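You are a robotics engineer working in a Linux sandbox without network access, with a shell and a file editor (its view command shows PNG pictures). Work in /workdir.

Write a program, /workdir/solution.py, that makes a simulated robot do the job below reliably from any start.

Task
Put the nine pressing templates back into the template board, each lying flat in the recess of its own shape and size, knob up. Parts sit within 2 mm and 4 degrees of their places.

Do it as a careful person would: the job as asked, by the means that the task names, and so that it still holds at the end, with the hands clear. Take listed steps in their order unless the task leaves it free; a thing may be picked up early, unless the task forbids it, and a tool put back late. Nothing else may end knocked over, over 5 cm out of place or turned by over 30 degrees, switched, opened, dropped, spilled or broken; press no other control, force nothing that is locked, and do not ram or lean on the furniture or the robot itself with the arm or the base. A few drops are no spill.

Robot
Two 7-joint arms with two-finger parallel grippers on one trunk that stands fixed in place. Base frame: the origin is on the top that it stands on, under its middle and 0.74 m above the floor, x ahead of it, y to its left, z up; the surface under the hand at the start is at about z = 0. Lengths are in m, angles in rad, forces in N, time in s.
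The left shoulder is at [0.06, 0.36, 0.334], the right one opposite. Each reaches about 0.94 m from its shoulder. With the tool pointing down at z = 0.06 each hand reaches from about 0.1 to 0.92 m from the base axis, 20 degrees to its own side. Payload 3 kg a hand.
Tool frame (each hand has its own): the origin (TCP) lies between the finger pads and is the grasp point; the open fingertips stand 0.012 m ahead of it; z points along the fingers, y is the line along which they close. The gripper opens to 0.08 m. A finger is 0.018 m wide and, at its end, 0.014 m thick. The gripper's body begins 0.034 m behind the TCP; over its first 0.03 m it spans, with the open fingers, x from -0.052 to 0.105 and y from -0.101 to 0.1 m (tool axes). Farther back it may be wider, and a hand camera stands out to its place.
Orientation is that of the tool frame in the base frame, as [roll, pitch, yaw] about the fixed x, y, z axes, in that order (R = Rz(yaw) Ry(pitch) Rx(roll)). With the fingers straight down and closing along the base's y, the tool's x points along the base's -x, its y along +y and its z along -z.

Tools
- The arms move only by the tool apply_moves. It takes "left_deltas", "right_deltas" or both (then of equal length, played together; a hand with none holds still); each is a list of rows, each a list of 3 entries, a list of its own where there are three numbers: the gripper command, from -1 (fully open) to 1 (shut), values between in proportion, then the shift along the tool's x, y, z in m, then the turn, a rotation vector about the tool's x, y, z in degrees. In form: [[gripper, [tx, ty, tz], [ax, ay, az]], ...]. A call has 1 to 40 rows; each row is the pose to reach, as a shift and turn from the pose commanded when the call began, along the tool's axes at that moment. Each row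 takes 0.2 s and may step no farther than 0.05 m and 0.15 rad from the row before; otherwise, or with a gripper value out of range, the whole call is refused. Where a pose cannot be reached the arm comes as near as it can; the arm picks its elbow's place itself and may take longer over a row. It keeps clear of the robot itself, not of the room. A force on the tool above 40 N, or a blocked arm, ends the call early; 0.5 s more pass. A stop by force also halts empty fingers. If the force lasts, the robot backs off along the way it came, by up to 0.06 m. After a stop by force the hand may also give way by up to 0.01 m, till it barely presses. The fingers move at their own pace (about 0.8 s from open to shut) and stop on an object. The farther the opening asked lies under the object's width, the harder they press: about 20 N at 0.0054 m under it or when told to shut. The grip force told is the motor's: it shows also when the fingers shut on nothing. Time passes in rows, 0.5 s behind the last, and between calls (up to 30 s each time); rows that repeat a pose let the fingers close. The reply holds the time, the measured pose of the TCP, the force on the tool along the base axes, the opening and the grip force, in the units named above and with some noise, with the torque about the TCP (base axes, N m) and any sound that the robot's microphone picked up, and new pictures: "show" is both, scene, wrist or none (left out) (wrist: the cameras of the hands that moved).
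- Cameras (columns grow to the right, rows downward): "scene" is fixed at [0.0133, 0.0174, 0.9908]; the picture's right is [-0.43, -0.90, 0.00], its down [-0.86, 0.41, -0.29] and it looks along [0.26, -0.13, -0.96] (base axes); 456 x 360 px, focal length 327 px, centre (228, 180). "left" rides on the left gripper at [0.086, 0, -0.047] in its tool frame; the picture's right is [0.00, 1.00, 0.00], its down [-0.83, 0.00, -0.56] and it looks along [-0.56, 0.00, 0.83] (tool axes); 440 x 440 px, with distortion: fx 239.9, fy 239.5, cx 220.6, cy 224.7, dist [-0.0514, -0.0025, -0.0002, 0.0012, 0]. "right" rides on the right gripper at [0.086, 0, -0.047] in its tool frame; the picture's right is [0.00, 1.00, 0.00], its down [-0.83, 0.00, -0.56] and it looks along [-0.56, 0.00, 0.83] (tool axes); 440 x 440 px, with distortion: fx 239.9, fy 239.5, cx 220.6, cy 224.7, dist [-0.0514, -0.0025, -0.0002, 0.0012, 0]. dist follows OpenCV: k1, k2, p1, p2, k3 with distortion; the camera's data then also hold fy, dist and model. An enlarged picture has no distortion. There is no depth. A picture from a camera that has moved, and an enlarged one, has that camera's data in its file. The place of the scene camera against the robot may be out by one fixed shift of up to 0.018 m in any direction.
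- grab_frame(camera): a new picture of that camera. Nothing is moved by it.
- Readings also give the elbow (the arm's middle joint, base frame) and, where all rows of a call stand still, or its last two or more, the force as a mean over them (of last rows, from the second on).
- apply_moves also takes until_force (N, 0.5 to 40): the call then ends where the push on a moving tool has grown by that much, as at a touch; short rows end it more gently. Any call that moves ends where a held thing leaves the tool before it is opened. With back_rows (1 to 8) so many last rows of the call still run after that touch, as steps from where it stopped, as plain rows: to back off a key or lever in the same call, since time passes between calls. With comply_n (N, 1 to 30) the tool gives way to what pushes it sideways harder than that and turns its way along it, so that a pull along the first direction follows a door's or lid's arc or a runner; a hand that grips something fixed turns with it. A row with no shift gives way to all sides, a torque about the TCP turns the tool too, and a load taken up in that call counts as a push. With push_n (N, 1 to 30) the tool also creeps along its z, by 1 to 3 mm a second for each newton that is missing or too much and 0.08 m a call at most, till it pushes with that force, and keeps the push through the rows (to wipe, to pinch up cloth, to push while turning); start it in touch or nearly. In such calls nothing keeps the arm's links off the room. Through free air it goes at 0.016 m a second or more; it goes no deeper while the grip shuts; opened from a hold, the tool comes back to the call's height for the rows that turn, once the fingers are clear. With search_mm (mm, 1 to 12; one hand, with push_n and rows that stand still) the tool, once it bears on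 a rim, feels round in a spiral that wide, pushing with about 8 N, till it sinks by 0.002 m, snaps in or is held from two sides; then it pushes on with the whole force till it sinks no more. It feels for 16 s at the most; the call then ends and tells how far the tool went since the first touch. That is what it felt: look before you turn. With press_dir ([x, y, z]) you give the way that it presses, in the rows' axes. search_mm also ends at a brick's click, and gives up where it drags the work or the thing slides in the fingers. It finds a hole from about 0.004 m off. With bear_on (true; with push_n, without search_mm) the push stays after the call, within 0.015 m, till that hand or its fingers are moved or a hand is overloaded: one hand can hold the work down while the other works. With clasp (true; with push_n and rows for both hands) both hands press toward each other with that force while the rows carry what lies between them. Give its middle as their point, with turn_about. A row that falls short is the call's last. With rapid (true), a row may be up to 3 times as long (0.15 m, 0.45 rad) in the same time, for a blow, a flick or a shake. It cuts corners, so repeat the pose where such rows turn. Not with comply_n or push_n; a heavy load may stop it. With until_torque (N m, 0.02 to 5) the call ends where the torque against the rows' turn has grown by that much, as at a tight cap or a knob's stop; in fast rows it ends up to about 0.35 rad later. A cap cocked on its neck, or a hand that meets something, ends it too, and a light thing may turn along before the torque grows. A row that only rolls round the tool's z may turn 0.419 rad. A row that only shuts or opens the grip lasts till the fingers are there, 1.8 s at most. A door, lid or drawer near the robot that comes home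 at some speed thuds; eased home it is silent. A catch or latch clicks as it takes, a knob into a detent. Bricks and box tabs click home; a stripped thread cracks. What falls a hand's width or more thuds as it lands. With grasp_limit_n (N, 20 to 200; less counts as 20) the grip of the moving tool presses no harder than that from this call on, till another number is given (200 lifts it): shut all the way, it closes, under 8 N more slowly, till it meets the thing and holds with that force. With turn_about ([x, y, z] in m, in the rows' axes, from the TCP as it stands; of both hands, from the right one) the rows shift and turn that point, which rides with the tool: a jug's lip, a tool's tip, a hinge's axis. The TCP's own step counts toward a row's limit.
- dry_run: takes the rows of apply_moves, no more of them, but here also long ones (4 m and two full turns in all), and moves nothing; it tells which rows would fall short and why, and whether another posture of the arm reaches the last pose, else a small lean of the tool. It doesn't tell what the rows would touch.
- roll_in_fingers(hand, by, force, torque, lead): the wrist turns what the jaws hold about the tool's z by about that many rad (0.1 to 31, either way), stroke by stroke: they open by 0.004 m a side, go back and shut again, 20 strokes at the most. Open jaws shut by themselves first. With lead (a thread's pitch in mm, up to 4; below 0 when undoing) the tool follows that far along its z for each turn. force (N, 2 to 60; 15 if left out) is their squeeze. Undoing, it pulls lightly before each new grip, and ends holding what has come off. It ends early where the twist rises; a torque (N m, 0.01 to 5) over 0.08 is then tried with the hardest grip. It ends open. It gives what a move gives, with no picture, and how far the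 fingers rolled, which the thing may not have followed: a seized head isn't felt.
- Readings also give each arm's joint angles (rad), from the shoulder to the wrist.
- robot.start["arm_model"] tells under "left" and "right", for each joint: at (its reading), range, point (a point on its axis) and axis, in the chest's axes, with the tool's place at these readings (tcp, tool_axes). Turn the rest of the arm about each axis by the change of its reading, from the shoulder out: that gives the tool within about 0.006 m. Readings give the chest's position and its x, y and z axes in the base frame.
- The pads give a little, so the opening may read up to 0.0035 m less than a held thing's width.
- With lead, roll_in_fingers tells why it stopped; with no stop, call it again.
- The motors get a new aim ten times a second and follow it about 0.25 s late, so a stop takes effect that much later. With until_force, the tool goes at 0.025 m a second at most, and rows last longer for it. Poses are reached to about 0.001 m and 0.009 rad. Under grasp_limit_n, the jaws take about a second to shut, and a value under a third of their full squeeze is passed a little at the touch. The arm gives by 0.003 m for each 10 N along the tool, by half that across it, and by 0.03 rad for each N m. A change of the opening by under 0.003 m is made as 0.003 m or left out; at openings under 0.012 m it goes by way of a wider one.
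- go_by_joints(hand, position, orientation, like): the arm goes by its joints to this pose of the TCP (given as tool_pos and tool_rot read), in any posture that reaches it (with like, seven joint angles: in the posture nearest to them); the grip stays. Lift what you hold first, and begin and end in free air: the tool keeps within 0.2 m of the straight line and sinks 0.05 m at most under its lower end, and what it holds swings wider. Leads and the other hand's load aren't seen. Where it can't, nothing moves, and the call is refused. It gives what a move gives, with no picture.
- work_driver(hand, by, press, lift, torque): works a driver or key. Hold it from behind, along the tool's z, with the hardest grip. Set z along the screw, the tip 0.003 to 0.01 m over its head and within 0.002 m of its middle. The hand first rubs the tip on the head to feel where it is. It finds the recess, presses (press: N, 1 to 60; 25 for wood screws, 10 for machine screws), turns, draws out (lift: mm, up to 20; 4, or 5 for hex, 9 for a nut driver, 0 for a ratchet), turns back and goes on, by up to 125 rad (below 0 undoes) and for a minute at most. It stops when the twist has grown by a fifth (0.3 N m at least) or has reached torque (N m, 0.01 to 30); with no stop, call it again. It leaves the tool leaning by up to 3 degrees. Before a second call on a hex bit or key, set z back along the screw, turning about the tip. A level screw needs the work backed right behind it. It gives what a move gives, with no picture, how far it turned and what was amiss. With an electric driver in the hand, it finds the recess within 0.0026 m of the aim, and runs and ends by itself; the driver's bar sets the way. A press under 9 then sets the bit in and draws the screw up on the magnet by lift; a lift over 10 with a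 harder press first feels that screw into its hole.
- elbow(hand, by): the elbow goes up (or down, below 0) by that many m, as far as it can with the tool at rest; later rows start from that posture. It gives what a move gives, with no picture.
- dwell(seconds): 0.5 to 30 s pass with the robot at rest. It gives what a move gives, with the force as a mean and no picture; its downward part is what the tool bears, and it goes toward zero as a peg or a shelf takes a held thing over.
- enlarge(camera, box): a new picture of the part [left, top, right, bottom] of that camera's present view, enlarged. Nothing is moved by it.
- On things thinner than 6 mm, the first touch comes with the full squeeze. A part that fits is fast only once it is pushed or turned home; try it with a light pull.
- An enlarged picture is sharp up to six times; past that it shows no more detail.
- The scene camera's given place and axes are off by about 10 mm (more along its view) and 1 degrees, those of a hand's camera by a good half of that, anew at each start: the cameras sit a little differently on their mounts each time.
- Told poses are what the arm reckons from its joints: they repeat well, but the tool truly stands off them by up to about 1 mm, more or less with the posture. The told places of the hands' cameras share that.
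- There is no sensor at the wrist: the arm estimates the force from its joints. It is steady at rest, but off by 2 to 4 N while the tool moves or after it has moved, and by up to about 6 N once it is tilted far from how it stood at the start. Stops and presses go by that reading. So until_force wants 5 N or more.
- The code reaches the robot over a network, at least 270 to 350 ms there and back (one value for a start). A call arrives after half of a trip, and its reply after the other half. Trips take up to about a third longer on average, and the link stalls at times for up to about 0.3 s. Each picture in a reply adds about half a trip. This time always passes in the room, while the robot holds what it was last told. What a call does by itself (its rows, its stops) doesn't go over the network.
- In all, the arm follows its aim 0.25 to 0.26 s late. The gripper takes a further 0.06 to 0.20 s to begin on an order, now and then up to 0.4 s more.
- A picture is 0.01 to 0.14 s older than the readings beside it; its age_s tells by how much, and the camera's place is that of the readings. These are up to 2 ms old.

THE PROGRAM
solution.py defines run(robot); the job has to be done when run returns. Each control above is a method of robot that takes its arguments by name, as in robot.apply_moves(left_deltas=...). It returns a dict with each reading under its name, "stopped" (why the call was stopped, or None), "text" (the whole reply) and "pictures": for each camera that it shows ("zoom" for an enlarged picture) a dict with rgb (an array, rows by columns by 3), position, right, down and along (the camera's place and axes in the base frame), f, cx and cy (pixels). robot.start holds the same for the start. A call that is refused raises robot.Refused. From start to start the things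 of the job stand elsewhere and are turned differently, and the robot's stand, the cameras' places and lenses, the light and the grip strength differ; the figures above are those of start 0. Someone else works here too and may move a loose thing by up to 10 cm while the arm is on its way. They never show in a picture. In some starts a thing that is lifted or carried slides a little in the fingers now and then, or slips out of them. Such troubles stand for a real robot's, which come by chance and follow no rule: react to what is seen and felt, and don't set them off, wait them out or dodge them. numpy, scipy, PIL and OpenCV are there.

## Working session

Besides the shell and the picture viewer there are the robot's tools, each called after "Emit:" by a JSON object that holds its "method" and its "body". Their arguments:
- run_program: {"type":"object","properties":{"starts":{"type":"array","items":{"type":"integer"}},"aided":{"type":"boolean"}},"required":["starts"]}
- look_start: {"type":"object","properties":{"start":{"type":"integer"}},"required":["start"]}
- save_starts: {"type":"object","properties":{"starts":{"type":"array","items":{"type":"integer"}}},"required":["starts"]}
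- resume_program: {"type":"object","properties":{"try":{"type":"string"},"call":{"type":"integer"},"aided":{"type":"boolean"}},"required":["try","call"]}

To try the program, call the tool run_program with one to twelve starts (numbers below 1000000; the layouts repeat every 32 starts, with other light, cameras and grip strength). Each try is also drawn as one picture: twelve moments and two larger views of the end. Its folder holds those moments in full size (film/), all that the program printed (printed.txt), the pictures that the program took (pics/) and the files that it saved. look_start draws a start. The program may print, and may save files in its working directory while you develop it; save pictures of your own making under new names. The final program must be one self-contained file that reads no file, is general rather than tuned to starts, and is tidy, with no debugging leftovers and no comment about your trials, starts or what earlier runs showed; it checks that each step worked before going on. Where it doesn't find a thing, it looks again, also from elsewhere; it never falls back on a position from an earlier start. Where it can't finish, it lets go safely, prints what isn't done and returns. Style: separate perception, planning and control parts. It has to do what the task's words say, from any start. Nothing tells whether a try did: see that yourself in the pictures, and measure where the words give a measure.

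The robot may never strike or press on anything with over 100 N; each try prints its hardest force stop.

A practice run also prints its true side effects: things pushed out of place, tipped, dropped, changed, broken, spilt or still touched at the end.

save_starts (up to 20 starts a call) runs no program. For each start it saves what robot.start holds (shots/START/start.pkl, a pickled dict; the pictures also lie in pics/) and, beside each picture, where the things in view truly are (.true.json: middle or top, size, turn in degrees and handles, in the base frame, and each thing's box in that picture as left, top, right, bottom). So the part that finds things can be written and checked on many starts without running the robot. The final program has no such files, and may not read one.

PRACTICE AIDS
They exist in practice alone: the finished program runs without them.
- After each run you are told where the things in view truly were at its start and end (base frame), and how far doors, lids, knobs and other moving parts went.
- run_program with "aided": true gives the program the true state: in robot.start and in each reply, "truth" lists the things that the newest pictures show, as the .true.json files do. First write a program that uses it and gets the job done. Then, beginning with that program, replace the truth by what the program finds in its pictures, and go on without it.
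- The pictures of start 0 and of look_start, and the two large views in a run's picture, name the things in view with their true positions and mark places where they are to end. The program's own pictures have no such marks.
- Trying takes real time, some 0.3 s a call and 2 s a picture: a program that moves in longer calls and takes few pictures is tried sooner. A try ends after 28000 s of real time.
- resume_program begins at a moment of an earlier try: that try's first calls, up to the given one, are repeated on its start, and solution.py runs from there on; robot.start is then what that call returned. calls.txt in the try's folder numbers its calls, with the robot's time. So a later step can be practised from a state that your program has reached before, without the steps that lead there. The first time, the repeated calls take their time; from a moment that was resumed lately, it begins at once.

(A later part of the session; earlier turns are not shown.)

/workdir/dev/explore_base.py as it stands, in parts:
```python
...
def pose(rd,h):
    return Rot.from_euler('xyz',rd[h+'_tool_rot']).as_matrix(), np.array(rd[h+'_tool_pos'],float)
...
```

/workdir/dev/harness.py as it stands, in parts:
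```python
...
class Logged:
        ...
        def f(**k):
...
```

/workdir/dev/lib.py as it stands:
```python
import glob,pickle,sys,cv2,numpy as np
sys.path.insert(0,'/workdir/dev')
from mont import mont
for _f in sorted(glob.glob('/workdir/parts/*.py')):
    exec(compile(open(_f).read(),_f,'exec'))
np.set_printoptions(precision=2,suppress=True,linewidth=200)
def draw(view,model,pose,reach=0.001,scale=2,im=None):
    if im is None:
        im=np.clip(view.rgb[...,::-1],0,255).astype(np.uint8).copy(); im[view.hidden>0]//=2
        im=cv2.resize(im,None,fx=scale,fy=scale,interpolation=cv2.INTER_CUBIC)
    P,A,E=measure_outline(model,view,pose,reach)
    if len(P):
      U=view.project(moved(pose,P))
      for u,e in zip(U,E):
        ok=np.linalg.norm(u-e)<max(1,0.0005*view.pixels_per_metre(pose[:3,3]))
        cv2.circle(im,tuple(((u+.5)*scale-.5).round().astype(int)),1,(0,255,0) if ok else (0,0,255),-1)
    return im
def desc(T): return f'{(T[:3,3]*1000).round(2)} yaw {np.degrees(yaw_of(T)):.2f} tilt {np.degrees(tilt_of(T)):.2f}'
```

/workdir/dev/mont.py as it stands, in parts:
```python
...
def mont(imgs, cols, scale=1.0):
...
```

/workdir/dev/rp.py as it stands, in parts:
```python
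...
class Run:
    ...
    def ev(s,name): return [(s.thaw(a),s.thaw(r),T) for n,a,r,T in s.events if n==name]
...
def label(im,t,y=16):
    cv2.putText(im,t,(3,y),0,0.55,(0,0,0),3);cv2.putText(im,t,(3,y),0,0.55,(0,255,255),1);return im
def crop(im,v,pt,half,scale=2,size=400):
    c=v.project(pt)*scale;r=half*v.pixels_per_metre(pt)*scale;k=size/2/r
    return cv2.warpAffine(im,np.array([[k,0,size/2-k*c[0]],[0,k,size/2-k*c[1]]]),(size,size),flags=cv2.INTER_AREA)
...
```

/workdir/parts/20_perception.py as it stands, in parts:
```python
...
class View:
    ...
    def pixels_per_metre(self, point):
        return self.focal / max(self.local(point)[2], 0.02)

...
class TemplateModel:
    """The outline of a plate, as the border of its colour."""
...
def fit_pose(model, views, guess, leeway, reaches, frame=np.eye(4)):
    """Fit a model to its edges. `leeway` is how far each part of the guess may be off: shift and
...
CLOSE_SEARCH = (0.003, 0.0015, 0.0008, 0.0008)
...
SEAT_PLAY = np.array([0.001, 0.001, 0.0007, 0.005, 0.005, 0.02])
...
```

```bash
cd /workdir && grep -E "is_seated|fit_seated|sight_board" runs/015_start24/notes.txt | cut -c1-170 | tail -52; echo; grep -B8 -A9 "fingers didn't" runs/015_start6/notes.txt | cut -c1-190; echo; grep -B6 -A6 "it stayed" runs/015_start0/notes.txt | cut -c1-190
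```

```text
[368s c201 p43] sight_board [ 397.4 -136.1   18.8] y-88.6 t0.2 sup 0.85 n151 (0.0s)
[383s c211 p44] sight_board [ 397.5 -136.2   18.9] y-88.6 t0.2 sup 0.94 n102 (0.0s)
[383s c211 p44] is_seated red collar True sup 1.00 n108 [-0.7  0.2 -0.3] [0.1 0.  0.3] tilt 0.5 TRUE [395. -49.  26.] y-88.0 t0 (0.1s)
[414s c229 p47] sight_board [ 397.2 -135.6   19.3] y-88.5 t0.0 sup 0.62 n194 (0.0s)
[430s c239 p48] sight_board [ 398.8 -135.6   18.9] y-88.6 t0.1 sup 0.73 n95 (0.0s)
[430s c239 p48] is_seated cuff True sup 0.76 n87 [ 0.4 -0.3 -0.1] [ 0.  -0.   0.1] tilt 0.0 TRUE [322. -50.  26.] y-88.0 t0 (0.1s)
[464s c257 p51] sight_board [ 398.  -136.    18.4] y-88.7 t0.1 sup 0.77 n62 (0.0s)
[498s c277 p55] sight_board [ 399.  -135.8   18. ] y-88.5 t0.0 sup 0.76 n76 (0.0s)
[498s c277 p55] is_seated placket True sup 1.00 n103 [ 0.8 -0.5  0.4] [-0.  -0.   0.1] tilt 0.7 TRUE [ 324. -139.   26.] y-88.0 t0 (0.1s)
[614s c331 p61] sight_board [ 397.5 -136.2   18.9] y-88.3 t0.1 sup 0.95 n141 (0.0s)
[626s c339 p62] sight_board [ 397.9 -135.9   18.7] y-88.4 t0.0 sup 0.97 n76 (0.0s)
[626s c339 p62] is_seated medium pocket True sup 1.00 n109 [ 0.3 -0.   0.5] [ 0.  -0.  -0.2] tilt 0.2 TRUE [ 472. -134.   26.] y-89.0 t0 (0.1s)
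[636s c345 p64] fit_seated small pocket sup 0.99 n137 [-0.4  0.3  0.5] [-0.1 -0.1 -0.3] TRUE [470. -46.  26.] y-89.0 t0 (0.0s)
[636s c345 p64] fit_seated medium pocket sup 0.61 n143 [0.5 0.2 0.5] [-0.1  0.  -0.2] TRUE [ 472. -134.   26.] y-89.0 t0 (0.0s)
[636s c345 p64] fit_seated red collar sup 0.67 n147 [-0.2  0.9 -0.1] [-0.  -0.  -0.2] TRUE [395. -49.  26.] y-88.0 t0 (0.0s)
[636s c345 p64] fit_seated round pocket sup 0.98 n246 [-0.1  0.3  0.2] [-0.1 -0.  -0. ] TRUE [ 398. -136.   26.] y-88.0 t0 (0.0s)
[636s c345 p64] fit_seated green collar sup 0.79 n193 [-0.   0.4 -0.2] [-0.1  0.  -0.2] TRUE [ 399. -223.   26.] y-89.0 t0 (0.0s)
[636s c345 p64] fit_seated cuff None TRUE [322. -50.  26.] y-88.0 t0 (0.0s)
[640s c348 p65] sight_board [ 397.5 -135.8   18.7] y-88.5 t0.0 sup 1.00 n48 (0.0s)
[640s c348 p65] is_seated cuff True sup 0.93 n121 [ 0.3  0.4 -0.1] [-0.  0. -0.] tilt 1.7 TRUE [322. -50.  26.] y-88.0 t0 (0.0s)
[640s c348 p65] fit_seated placket sup 0.98 n224 [0.6 0.2 0. ] [ 0.  -0.   0.1] TRUE [ 324. -139.   26.] y-88.0 t0 (0.0s)
[640s c348 p65] fit_seated flap sup 0.95 n212 [ 0.5  0.5 -0. ] [ 0.   0.1 -0.1] TRUE [ 326. -226.   26.] y-89.0 t0 (0.0s)
[800s c408 p72] fit_seated small pocket sup 0.99 n178 [-0.4  0.7 -0.1] [-0.1 -0.1 -0.1] TRUE [470. -46.  26.] y-89.0 t0 (0.0s)
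[800s c408 p72] fit_seated medium pocket None TRUE [ 472. -134.   26.] y-89.0 t0 (0.0s)
[804s c411 p73] sight_board [ 398.  -136.2   17.7] y-88.4 t0.0 sup 0.88 n70 (0.0s)
[804s c411 p73] is_seated medium pocket True sup 1.00 n117 [ 0.  -0.5  0.7] [ 0.  -0.  -0.2] tilt 0.7 TRUE [ 472. -134.   26.] y-89.0 t0 (0.1s)
[804s c411 p73] fit_seated red collar None TRUE [395. -49.  26.] y-88.0 t0 (0.0s)
[809s c415 p74] sight_board [ 398.  -135.8   18.7] y-88.6 t0.0 sup 1.00 n33 (0.0s)
[809s c415 p74] is_seated red collar True sup 1.00 n122 [-0.1  0.4 -0.5] [0.  0.  0.2] tilt 0.9 TRUE [395. -49.  26.] y-88.0 t0 (0.1s)
[809s c415 p74] fit_seated round pocket sup 0.59 n148 [-0.4  0.1  0.6] [-0. -0.  0.] TRUE [ 398. -136.   26.] y-88.0 t0 (0.0s)
[809s c415 p74] fit_seated green collar sup 0.64 n153 [ 0.   0.3 -0.5] [-0.   0.  -0.1] TRUE [ 399. -223.   26.] y-89.0 t0 (0.0s)
[809s c415 p74] fit_seated cuff None TRUE [322. -50.  26.] y-88.0 t0 (0.0s)
[813s c418 p75] sight_board [ 397.7 -135.8   18.7] y-88.5 t0.0 sup 1.00 n52 (0.0s)
[813s c418 p75] is_seated cuff False sup 0.62 n80 [ 0.4  0.4 -0.1] [-0.  -0.   0.1] tilt 0.7 TRUE [322. -50.  26.] y-88.0 t0 (0.0s)
[815s c420 p76] fit_seated placket sup 0.92 n207 [ 0.1 -0.4 -0.2] [ 0.  -0.1  0. ] TRUE [ 324. -139.   26.] y-88.0 t0 (0.0s)
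[815s c420 p76] fit_seated flap sup 0.83 n186 [ 0.2 -0.2 -0.2] [ 0.   0.  -0.2] TRUE [ 326. -226.   26.] y-89.0 t0 (0.0s)
[829s c425 p77] sight_board [ 398.8 -136.    18.7] y-88.5 t0.0 sup 1.00 n63 (0.0s)
[829s c425 p77] is_seated cuff True sup 0.85 n98 [ 0.2 -0.1 -0.2] [-0.  -0.   0.1] tilt 0.1 TRUE [322. -50.  26.] y-88.0 t0 (0.0s)
[860s c443 p80] sight_board [ 397.4 -135.5   18.9] y-88.7 t0.0 sup 0.99 n93 (0.0s)
[875s c453 p81] sight_board [ 397.6 -135.7   18.7] y-88.5 t0.0 sup 1.00 n52 (0.0s)
[875s c453 p81] is_seated large pocket True sup 1.00 n134 [ 0.2 -0.4  0.4] [-0.1 -0.  -0.1] tilt 0.4 TRUE [ 474. -222.   26.] y-89.0 t0 (0.0s)
[883s c459 p83] fit_seated small pocket sup 0.99 n136 [-0.4  0.3  0.6] [-0.1 -0.1 -0.2] TRUE [470. -46.  26.] y-89.0 t0 (0.0s)
[883s c459 p83] fit_seated medium pocket sup 0.70 n163 [0.4 0.1 0.5] [-0.1  0.  -0.3] TRUE [ 472. -134.   26.] y-89.0 t0 (0.0s)
[883s c459 p83] fit_seated large pocket sup 1.00 n245 [ 0.3 -0.1  0.2] [-0.2  0.1 -0.1] TRUE [ 474. -222.   26.] y-89.0 t0 (0.0s)
[883s c459 p83] fit_seated red collar sup 0.69 n149 [-0.3  0.9  0. ] [-0.  -0.  -0.2] TRUE [395. -49.  26.] y-88.0 t0 (0.0s)
[883s c459 p83] fit_seated round pocket sup 0.98 n246 [-0.1  0.2  0.2] [-0.1 -0.   0. ] TRUE [ 398. -136.   26.] y-88.0 t0 (0.0s)
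[883s c459 p83] fit_seated green collar sup 0.78 n190 [ 0.   0.2 -0.3] [-0.1  0.  -0.3] TRUE [ 399. -223.   26.] y-89.0 t0 (0.0s)
[883s c459 p83] fit_seated cuff None TRUE [322. -50.  26.] y-88.0 t0 (0.0s)
[887s c462 p84] sight_board [ 397.9 -136.    18.7] y-88.5 t0.0 sup 1.00 n48 (0.0s)
[887s c462 p84] is_seated cuff True sup 0.92 n120 [ 0.3  0.4 -0.1] [-0.  0. -0.] tilt 1.4 TRUE [322. -50.  26.] y-88.0 t0 (0.1s)
[887s c462 p84] fit_seated placket sup 0.99 n225 [ 0.1 -0.5 -0.1] [ 0. -0.  0.] TRUE [ 324. -139.   26.] y-88.0 t0 (0.0s)
[887s c462 p84] fit_seated flap sup 0.95 n212 [-0.  -0.4 -0.1] [ 0.   0.1 -0.2] TRUE [ 326. -226.   26.] y-89.0 t0 (0.0s)

[185s c93 p24] stopped apply_moves stopped in row 7 (right hand): the force on the tool changed by as much as was a
[185s c93 p24] lower height 0.8 off [-0.1  0.7  0.8] [ 0.3 -0.1 -0.2] F[0.1, -0.7, 0.2] q[-0.2   0.26 -0.12  2.78  0.33  0.1   1.49] (12.6s)
[190s c97 p25] sight_board [ 401.3 -416.9   19.4] y-92.4 t0.1 sup 0.93 n164 (0.0s)
[190s c97 p25] is_seated green collar True sup 1.00 n107 [ 0.6 -0.1 -0. ] [ 0.1 -0.1 -0.3] tilt 0.7 TRUE [ 397. -504.   26.] y-93.0 t0 (0.1s)
[190s c97 p25] ## green collar: in its recess
[190s c97 p25] plan small pocket 0.5 right lean 0.00 spot None (0.4s)
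[200s c99 p25] posture off [-0.73  0.03 -0.13  2.86  0.02  0.24 -3.27] [ 0.29  0.   -0.28  0.    0.05 -0.   -0.04]
[202s c101 p26] refit_template small pocket sup 0.98 n85 [ 292.9 -629.2    1.2] y67.8 t0.0 TRUE [ 294. -629.   12.] y68.0 t0 (0.1s)
[209s c105 p26] ## small pocket: the fingers didn't close on the knob
[213s c107 p26] plan small pocket 0.5 right lean 0.00 spot None (0.3s)
[216s c110 p27] refit_template small pocket None (0.0s)
[218s c112 p28] search small pocket [ 203.2 -644.    -0.8] y60.6 t0.2 (0.9s)
[218s c112 p28] refit_template small pocket sup 1.00 n71 [ 203.2 -644.    -0.9] y60.6 t0.0 TRUE [ 206. -644.   12.] y60.0 t0 (0.0s)
[218s c112 p28] ## small pocket: it doesn't lie where it was seen before
[218s c112 p28] plan small pocket 1.0 right lean 0.00 spot None (0.7s)
[224s c115 p29] refit_template small pocket sup 0.98 n85 [ 205.4 -644.1    1. ] y60.1 t0.0 TRUE [ 206. -644.   12.] y60.0 t0 (0.0s)
[238s c125 p30] fit_grip small pocket sup 1.00 n38 change [-0.3 -0.1 -0. ] [-0.1  0.1  0.1] w0.0146 (0.0s)
[248s c129 p31] fit_grip small pocket sup 0.97 n39 change [ 0.5 -0.2 -0.4] [-0.  -0.2 -0. ] w0.0146 (0.0s)

[410s c240 p49] refit_template small pocket sup 0.99 n85 [ 166.6 -142.5    1.9] y-160.4 t0.0 TRUE [ 167. -143.   12.] y-160.0 t0 (0.0s)
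[420s c247 p50] fit_grip small pocket sup 1.00 n42 change [-0.4 -0.3 -0.5] [-0.1  0.   0.1] w0.0149 (0.0s)
[427s c251 p51] fit_grip small pocket sup 0.98 n41 change [-0.1  0.1  0.1] [-0.1 -0.   0.1] w0.0149 (0.0s)
[427s c251 p51] sight_board [ 399.8 -114.3   19.5] y-90.1 t0.0 sup 0.98 n160 (0.0s)
[436s c257 p51] stopped apply_moves stopped in row 6 (left hand): the force on the tool changed by as much as was as
[436s c257 p51] lower height 2.5 off [-0.1 -0.7  2.5] [ 0.2 -0.2  0.2] F[-0.1, 0.1, 0.2] q[ 0.59  0.57  0.15  2.14 -0.19  0.44  0.89] (12.7s)
[436s c257 p51] ## small pocket: it stayed 2.5 mm above its seat
[440s c261 p52] fit_grip small pocket sup 0.98 n41 change [ 0.1  0.2 -0.6] [ 0.2 -0.   0.1] w0.0149 (0.0s)
[440s c261 p52] sight_board [ 399.8 -114.2   19.3] y-90.1 t0.0 sup 0.98 n160 (0.0s)
[449s c267 p52] stopped apply_moves stopped in row 9 (left hand): the force on the tool changed by as much as was as
[449s c267 p52] lower height 2.3 off [ 0.3 -0.5  2.3] [-0.   0.   0.1] F[0.6, 0.6, 0.9] q[ 0.59  0.57  0.15  2.13 -0.18  0.45  0.88] (12.8s)
[455s c271 p53] sight_board [ 399.6 -114.5   19.9] y-90.1 t0.1 sup 1.00 n103 (0.1s)
[455s c271 p53] is_seated small pocket True sup 0.98 n83 [-0.2 -0.6  0.4] [ 0.  0. -0.] tilt 0.0 TRUE [473. -27.  26.] y-90.0 t0 (0.1s)
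```

```bash
cd /workdir && grep -hE "fit_grip|lower|is_seated" runs/015_start0/notes.txt runs/015_start6/notes.txt | cut -c1-130 | sed 's/^\[[0-9]*s c[0-9]* /[/'
```

```text
[p23] fit_grip green collar sup 1.00 n84 change [-0.8 -0.   0.4] [ 0.   0.  -0.2] w0.0149 (0.0s)
[p24] fit_grip green collar sup 0.88 n74 change [0.3 0.  0.4] [ 0.  -0.2  0.3] w0.0145 (0.2s)
[p24] lower height 1.0 off [-0.2 -0.2  1. ] [-0.3 -0.1  0.1] F[0.1, -0.6, 2.2] q[ 0.23  0.28  0.13  2.76 -0.3   0.12 -3.0
[p25] is_seated green collar True sup 1.00 n108 [ 0.3 -0.9  0.2] [ 0.1 -0.   0. ] tilt 0.3 TRUE [ 398. -202.   26.] y-90.
[p27] fit_grip large pocket sup 0.94 n72 change [ 1.2 -0.4  0.1] [ 0.2  0.1 -0.1] w0.0149 (0.2s)
[p28] fit_grip large pocket sup 0.92 n67 change [-0.6 -0.4 -0.4] [-0.1  0.   0.4] w0.0149 (0.2s)
[p28] lower height 0.5 off [-0.   0.9  0.4] [0.3 0.1 0.3] F[0.4, 0.3, 1.7] q[ 0.24  0.36  0.09  2.55 -0.15  0.23  0.3 ] 
[p29] is_seated large pocket True sup 1.00 n134 [0.1 0.4 0.6] [ 0.1 -0.  -0.1] tilt 0.1 TRUE [ 474. -203.   26.] y-90.0 
[p31] fit_grip cuff sup 0.95 n58 change [0.2 1.  0.4] [0.1 0.  0.1] w0.0149 (0.0s)
[p32] fit_grip cuff sup 0.88 n53 change [-0.3 -0.5 -0.2] [-0.2 -0.   0. ] w0.0149 (0.1s)
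[p32] lower height 0.4 off [-0.3  0.1  0.4] [0.2 0.  0.1] F[0.7, 0.0, 1.0] q[ 0.7   0.38  0.18  2.44 -0.2   0.58  0.02] 
[p33] is_seated cuff True sup 0.72 n94 [-0.2 -0.   0.6] [ 0.  -0.   0.6] tilt 1.2 TRUE [326. -26.  26.] y-90.0 t0 (0.1s)
[p35] fit_grip flap sup 1.00 n74 change [0.6 0.  0.5] [-0.1 -0.1 -0.1] w0.0145 (0.0s)
[p36] fit_grip flap sup 1.00 n74 change [ 0.1 -0.1 -0. ] [-0.1  0.   0.1] w0.0145 (0.0s)
[p36] lower height 0.3 off [ 0.3 -0.5  0.3] [-0.1 -0.1 -0.3] F[1.0, 1.8, 1.8] q[0.42 0.19 0.1  2.82 0.33 0.36 0.22] (7.9
[p37] is_seated flap True sup 1.00 n106 [ 0.1 -0.2  0.2] [-0.  -0.  -0.1] tilt 1.1 TRUE [ 325. -203.   26.] y-90.0 t0 (0
[p39] fit_grip medium pocket sup 1.00 n57 change [0.2 0.8 0.5] [ 0.5  0.1 -0.1] w0.0145 (0.0s)
[p40] fit_grip medium pocket sup 1.00 n58 change [ 0.1 -0.3  0.4] [-0.1 -0.1  0. ] w0.0145 (0.0s)
[p40] lower height 0.2 off [-0.4  0.3  0.2] [0.3 0.3 0. ] F[-0.9, 0.1, 6.5] q[ 0.47  0.48  0.06  2.25 -0.1   0.66 -0.08]
[p41] is_seated medium pocket True sup 1.00 n117 [-0.  -0.2  0.6] [-0.  0. -0.] tilt 0.6 TRUE [ 474. -115.   26.] y-90.0
[p46] fit_grip placket sup 1.00 n64 change [-0.1 -0.6  0.6] [0.1 0.2 0.2] w0.0149 (0.0s)
[p47] fit_grip placket sup 0.99 n67 change [ 0.4 -0.8 -0. ] [ 0.  -0.2  0.2] w0.0149 (0.0s)
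[p47] lower height 1.2 off [-0.1 -0.1  1.2] [ 0.1  0.2 -0.2] F[-0.3, 0.5, 1.2] q[ 0.83  0.54  0.2   2.21 -0.28  0.41  1.
[p48] is_seated placket True sup 0.99 n100 [-0.1  0.1  0.6] [-0.   0.1 -0.1] tilt 0.4 TRUE [ 327. -115.   26.] y-90.0 t0
[p50] fit_grip small pocket sup 1.00 n42 change [-0.4 -0.3 -0.5] [-0.1  0.   0.1] w0.0149 (0.0s)
[p51] fit_grip small pocket sup 0.98 n41 change [-0.1  0.1  0.1] [-0.1 -0.   0.1] w0.0149 (0.0s)
[p51] lower height 2.5 off [-0.1 -0.7  2.5] [ 0.2 -0.2  0.2] F[-0.1, 0.1, 0.2] q[ 0.59  0.57  0.15  2.14 -0.19  0.44  0.
[p52] fit_grip small pocket sup 0.98 n41 change [ 0.1  0.2 -0.6] [ 0.2 -0.   0.1] w0.0149 (0.0s)
[p52] lower height 2.3 off [ 0.3 -0.5  2.3] [-0.   0.   0.1] F[0.6, 0.6, 0.9] q[ 0.59  0.57  0.15  2.13 -0.18  0.45  0.8
[p53] is_seated small pocket True sup 0.98 n83 [-0.2 -0.6  0.4] [ 0.  0. -0.] tilt 0.0 TRUE [473. -27.  26.] y-90.0 t0 (
[p55] fit_grip red collar sup 1.00 n52 change [0.5 0.1 0.1] [ 0.  -0.1  0. ] w0.0149 (0.0s)
[p56] fit_grip red collar sup 0.96 n48 change [ 0.4 -0.5  0.1] [-0.1 -0.1 -0.1] w0.0149 (0.0s)
[p56] lower height 0.2 off [ 0.5 -0.3  0.2] [ 0.1  0.  -0.4] F[-0.3, 2.5, 4.3] q[ 0.79  0.51  0.09  2.2  -0.48  0.6  -0.
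[p57] is_seated red collar True sup 1.00 n122 [ 0.7 -0.3  0.2] [ 0.  -0.  -0.1] tilt 0.4 TRUE [399. -29.  26.] y-90.0 t0
[p58] lower height 1.3 off [-0.3 -0.1  1.3] [ 0.   0.  -0.1] F[-0.8, 0.4, 6.0] q[ 0.82  0.55  0.24  2.54 -0.02 -0.27 -0.
[p60] fit_grip round pocket sup 0.74 n52 change [0.5 0.9 0. ] [ 0.1 -0.1 -0.2] w0.0149 (0.2s)
[p61] fit_grip round pocket sup 0.96 n69 change [-0.1 -0.2  0. ] [-0.1 -0.  -0.2] w0.0149 (0.0s)
[p61] lower height 0.5 off [-0.3  0.6  0.5] [ 0.2 -0.1 -0.1] F[1.0, 0.4, -0.6] q[ 0.43  0.34  0.14  2.62 -0.25  0.19 -0.
[p62] is_seated round pocket True sup 1.00 n123 [-0.6  0.9  0.5] [-0.  -0.   0.8] tilt 0.2 TRUE [ 400. -115.   26.] y-89
[p23] fit_grip green collar sup 1.00 n69 change [-0.   0.4  0.4] [-0.  -0.   0.2] w0.0146 (0.0s)
[p24] fit_grip green collar sup 1.00 n67 change [-0.3 -0.5 -0.3] [-0.   0.   0.1] w0.0146 (0.0s)
[p24] lower height 0.8 off [-0.1  0.7  0.8] [ 0.3 -0.1 -0.2] F[0.1, -0.7, 0.2] q[-0.2   0.26 -0.12  2.78  0.33  0.1   1.4
[p25] is_seated green collar True sup 1.00 n107 [ 0.6 -0.1 -0. ] [ 0.1 -0.1 -0.3] tilt 0.7 TRUE [ 397. -504.   26.] y-93.
[p30] fit_grip small pocket sup 1.00 n38 change [-0.3 -0.1 -0. ] [-0.1  0.1  0.1] w0.0146 (0.0s)
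[p31] fit_grip small pocket sup 0.97 n39 change [ 0.5 -0.2 -0.4] [-0.  -0.2 -0. ] w0.0146 (0.0s)
[p31] lower height -0.2 off [ 0.1  0.5 -0.2] [ 0.3 -0.  -0.1] F[-0.5, -1.2, 4.4] q[ 0.04  0.33  0.02  2.63 -0.04  0.17  
[p32] is_seated small pocket True sup 0.98 n83 [-0.1  0.   0.3] [ 0.  -0.   0.3] tilt 0.2 TRUE [ 479. -332.   26.] y-92.
[p34] fit_grip round pocket sup 1.00 n64 change [-0.2 -0.4  0.2] [-0.  -0.1 -0.1] w0.0148 (0.0s)
[p35] fit_grip round pocket sup 0.93 n62 change [-0.2 -0.1  0.1] [ 0.2 -0.   0. ] w0.0148 (0.2s)
[p35] lower height 0.5 off [-0.3  0.5  0.5] [ 0.1 -0.3 -0.1] F[-0.6, -0.7, 0.4] q[-0.11  0.23 -0.03  2.85  0.1   0.07 -0
[p36] is_seated round pocket True sup 1.00 n121 [-0.1  0.7  0.4] [ 0.1 -0.  -0.3] tilt 0.4 TRUE [ 402. -417.   26.] y-93
[p38] fit_grip medium pocket sup 0.66 n41 change [-0.5  0.1 -0.3] [ 0.1 -0.1  0.1] w0.0146 (0.2s)
[p39] fit_grip medium pocket sup 0.95 n55 change [ 0.4 -0.5 -0.2] [-0.1 -0.1  0. ] w0.0146 (0.2s)
[p39] lower height -0.1 off [ 0.1  0.2 -0.1] [ 0.1 -0.3  0. ] F[-1.9, -1.2, 4.3] q[-1.5   0.9   1.13  2.5  -1.43  0.8   
[p40] is_seated medium pocket True sup 1.00 n112 [-0.3  0.   0.3] [0.1 0.  0.3] tilt 0.2 TRUE [ 475. -419.   26.] y-92.0
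[p42] fit_grip red collar sup 1.00 n52 change [-0.9  0.4 -0.2] [0.1 0.1 0.1] w0.0145 (0.0s)
[p43] fit_grip red collar sup 1.00 n53 change [-0.3 -0.6 -0. ] [-0.2  0.1  0.1] w0.0145 (0.0s)
[p43] lower height 0.2 off [0.  0.1 0.2] [ 0.1  0.3 -0.5] F[0.5, -0.4, 1.9] q[ 1.7   1.01 -1.22  2.7   1.62  0.92  0.71]
[p44] is_seated red collar True sup 1.00 n122 [ 0.5  0.1 -0. ] [-0.  -0.  -0.2] tilt 0.5 TRUE [ 404. -330.   26.] y-93.0
[p47] fit_grip cuff sup 0.90 n53 change [-0.  -0.1 -0.4] [-0.   0.1  0. ] w0.0146 (0.2s)
[p48] fit_grip cuff sup 0.93 n56 change [-0.1 -0.6 -0.6] [-0.2  0.   0.1] w0.0146 (0.2s)
[p48] lower height 0.3 off [-0.2  0.4  0.3] [ 0.2  0.3 -0. ] F[0.2, 0.0, 2.2] q[ 0.35  0.14 -0.26  2.94 -0.66  0.26 -0.2
[p49] is_seated cuff True sup 0.97 n126 [0.7 0.4 1.4] [ 0.1  0.1 -0.1] tilt 0.5 TRUE [ 332. -326.   26.] y-92.0 t0 (0.0s
[p51] fit_grip large pocket sup 1.00 n82 change [0.4 0.3 1.1] [ 0.3 -0.2  0.1] w0.0144 (0.0s)
[p52] fit_grip large pocket sup 0.99 n81 change [ 0.  -0.6  0.3] [ 0.1  0.2 -0.2] w0.0144 (0.0s)
[p52] lower height 0.6 off [-0.1  0.6  0.6] [ 0.1 -0.   0.2] F[-1.5, -0.2, 1.3] q[-0.02  0.41 -0.22  2.68  0.2  -0.15 -2
[p53] is_seated large pocket True sup 1.00 n134 [-0.2  0.5  0.4] [0.1 0.1 0.3] tilt 0.7 TRUE [ 473. -507.   26.] y-92.0 
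[p55] fit_grip flap sup 0.95 n58 change [ 0.5  0.4 -0.1] [ 0.  -0.2 -0. ] w0.0146 (0.0s)
[p56] fit_grip flap sup 1.00 n62 change [ 0.6 -0.3  0. ] [-0.1 -0.   0.1] w0.0146 (0.0s)
[p56] lower height 0.3 off [0.2 0.7 0.3] [-0.2  0.1  0.1] F[-1.2, -1.7, 2.0] q[-1.73  0.38  0.94  2.84 -0.74  0.37 -2.11
[p57] is_seated flap True sup 0.98 n96 [-0.2  0.3  0.1] [0.  0.1 0.1] tilt 0.6 TRUE [ 324. -501.   26.] y-92.0 t0 (0.0s)
[p69] is_seated medium pocket True sup 1.00 n117 [ 0.  -0.4  0.7] [ 0.  -0.   0.3] tilt 0.6 TRUE [ 475. -419.   26.] y-9
[p74] is_seated medium pocket True sup 1.00 n117 [ 0.  -0.4  0.7] [0.  0.  0.3] tilt 0.8 TRUE [ 475. -419.   26.] y-92.0
[p76] lower height 0.2 off [0.4 0.5 0.2] [ 0.1  0.  -0.1] F[-1.7, 1.2, 3.3] q[ 1.33  0.83 -0.3   1.88  0.1   0.16  0.54]
[p78] fit_grip placket sup 0.98 n60 change [-0.2  0.2 -0.6] [ 0.   0.1 -0.3] w0.0148 (0.0s)
[p78] lower height -0.3 off [-0.   0.5 -0.4] [-0.  -0.1  0.1] F[-0.4, -0.9, 2.7] q[ 0.23  0.34  0.08  2.71 -0.28  0.11 -
```

```bash
cd /workdir/dev && cat > v3.py <<'EOF'
from rp import *
ims=[]
for n in sys.argv[2:]:
    r=Run(n)
    for (t,v,b),res,T in r.ev('is_seated'):
        if t.name==sys.argv[1]:
            m=TemplateModel(t,sunk=True);f=fit_pose(m,[v],b@t.seat,SEAT_PLAY,CLOSE_SEARCH[1:])
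            im=draw(v,m,f.pose,0.0008,3)
            ims.append(label(crop(im,v,f.pose[:3,3],0.047,3,520),f'{n} {v.id} {res} {f.support:.2f} {v.pixels_per_metre(f.pose[:3,3])/1000:.1f}px/mm'))
cv2.imwrite('../view/a.png',mont(ims[:9],3))
EOF
python3 v3.py cuff 15_24 15_0 15_6
```

```text
(no output)
```

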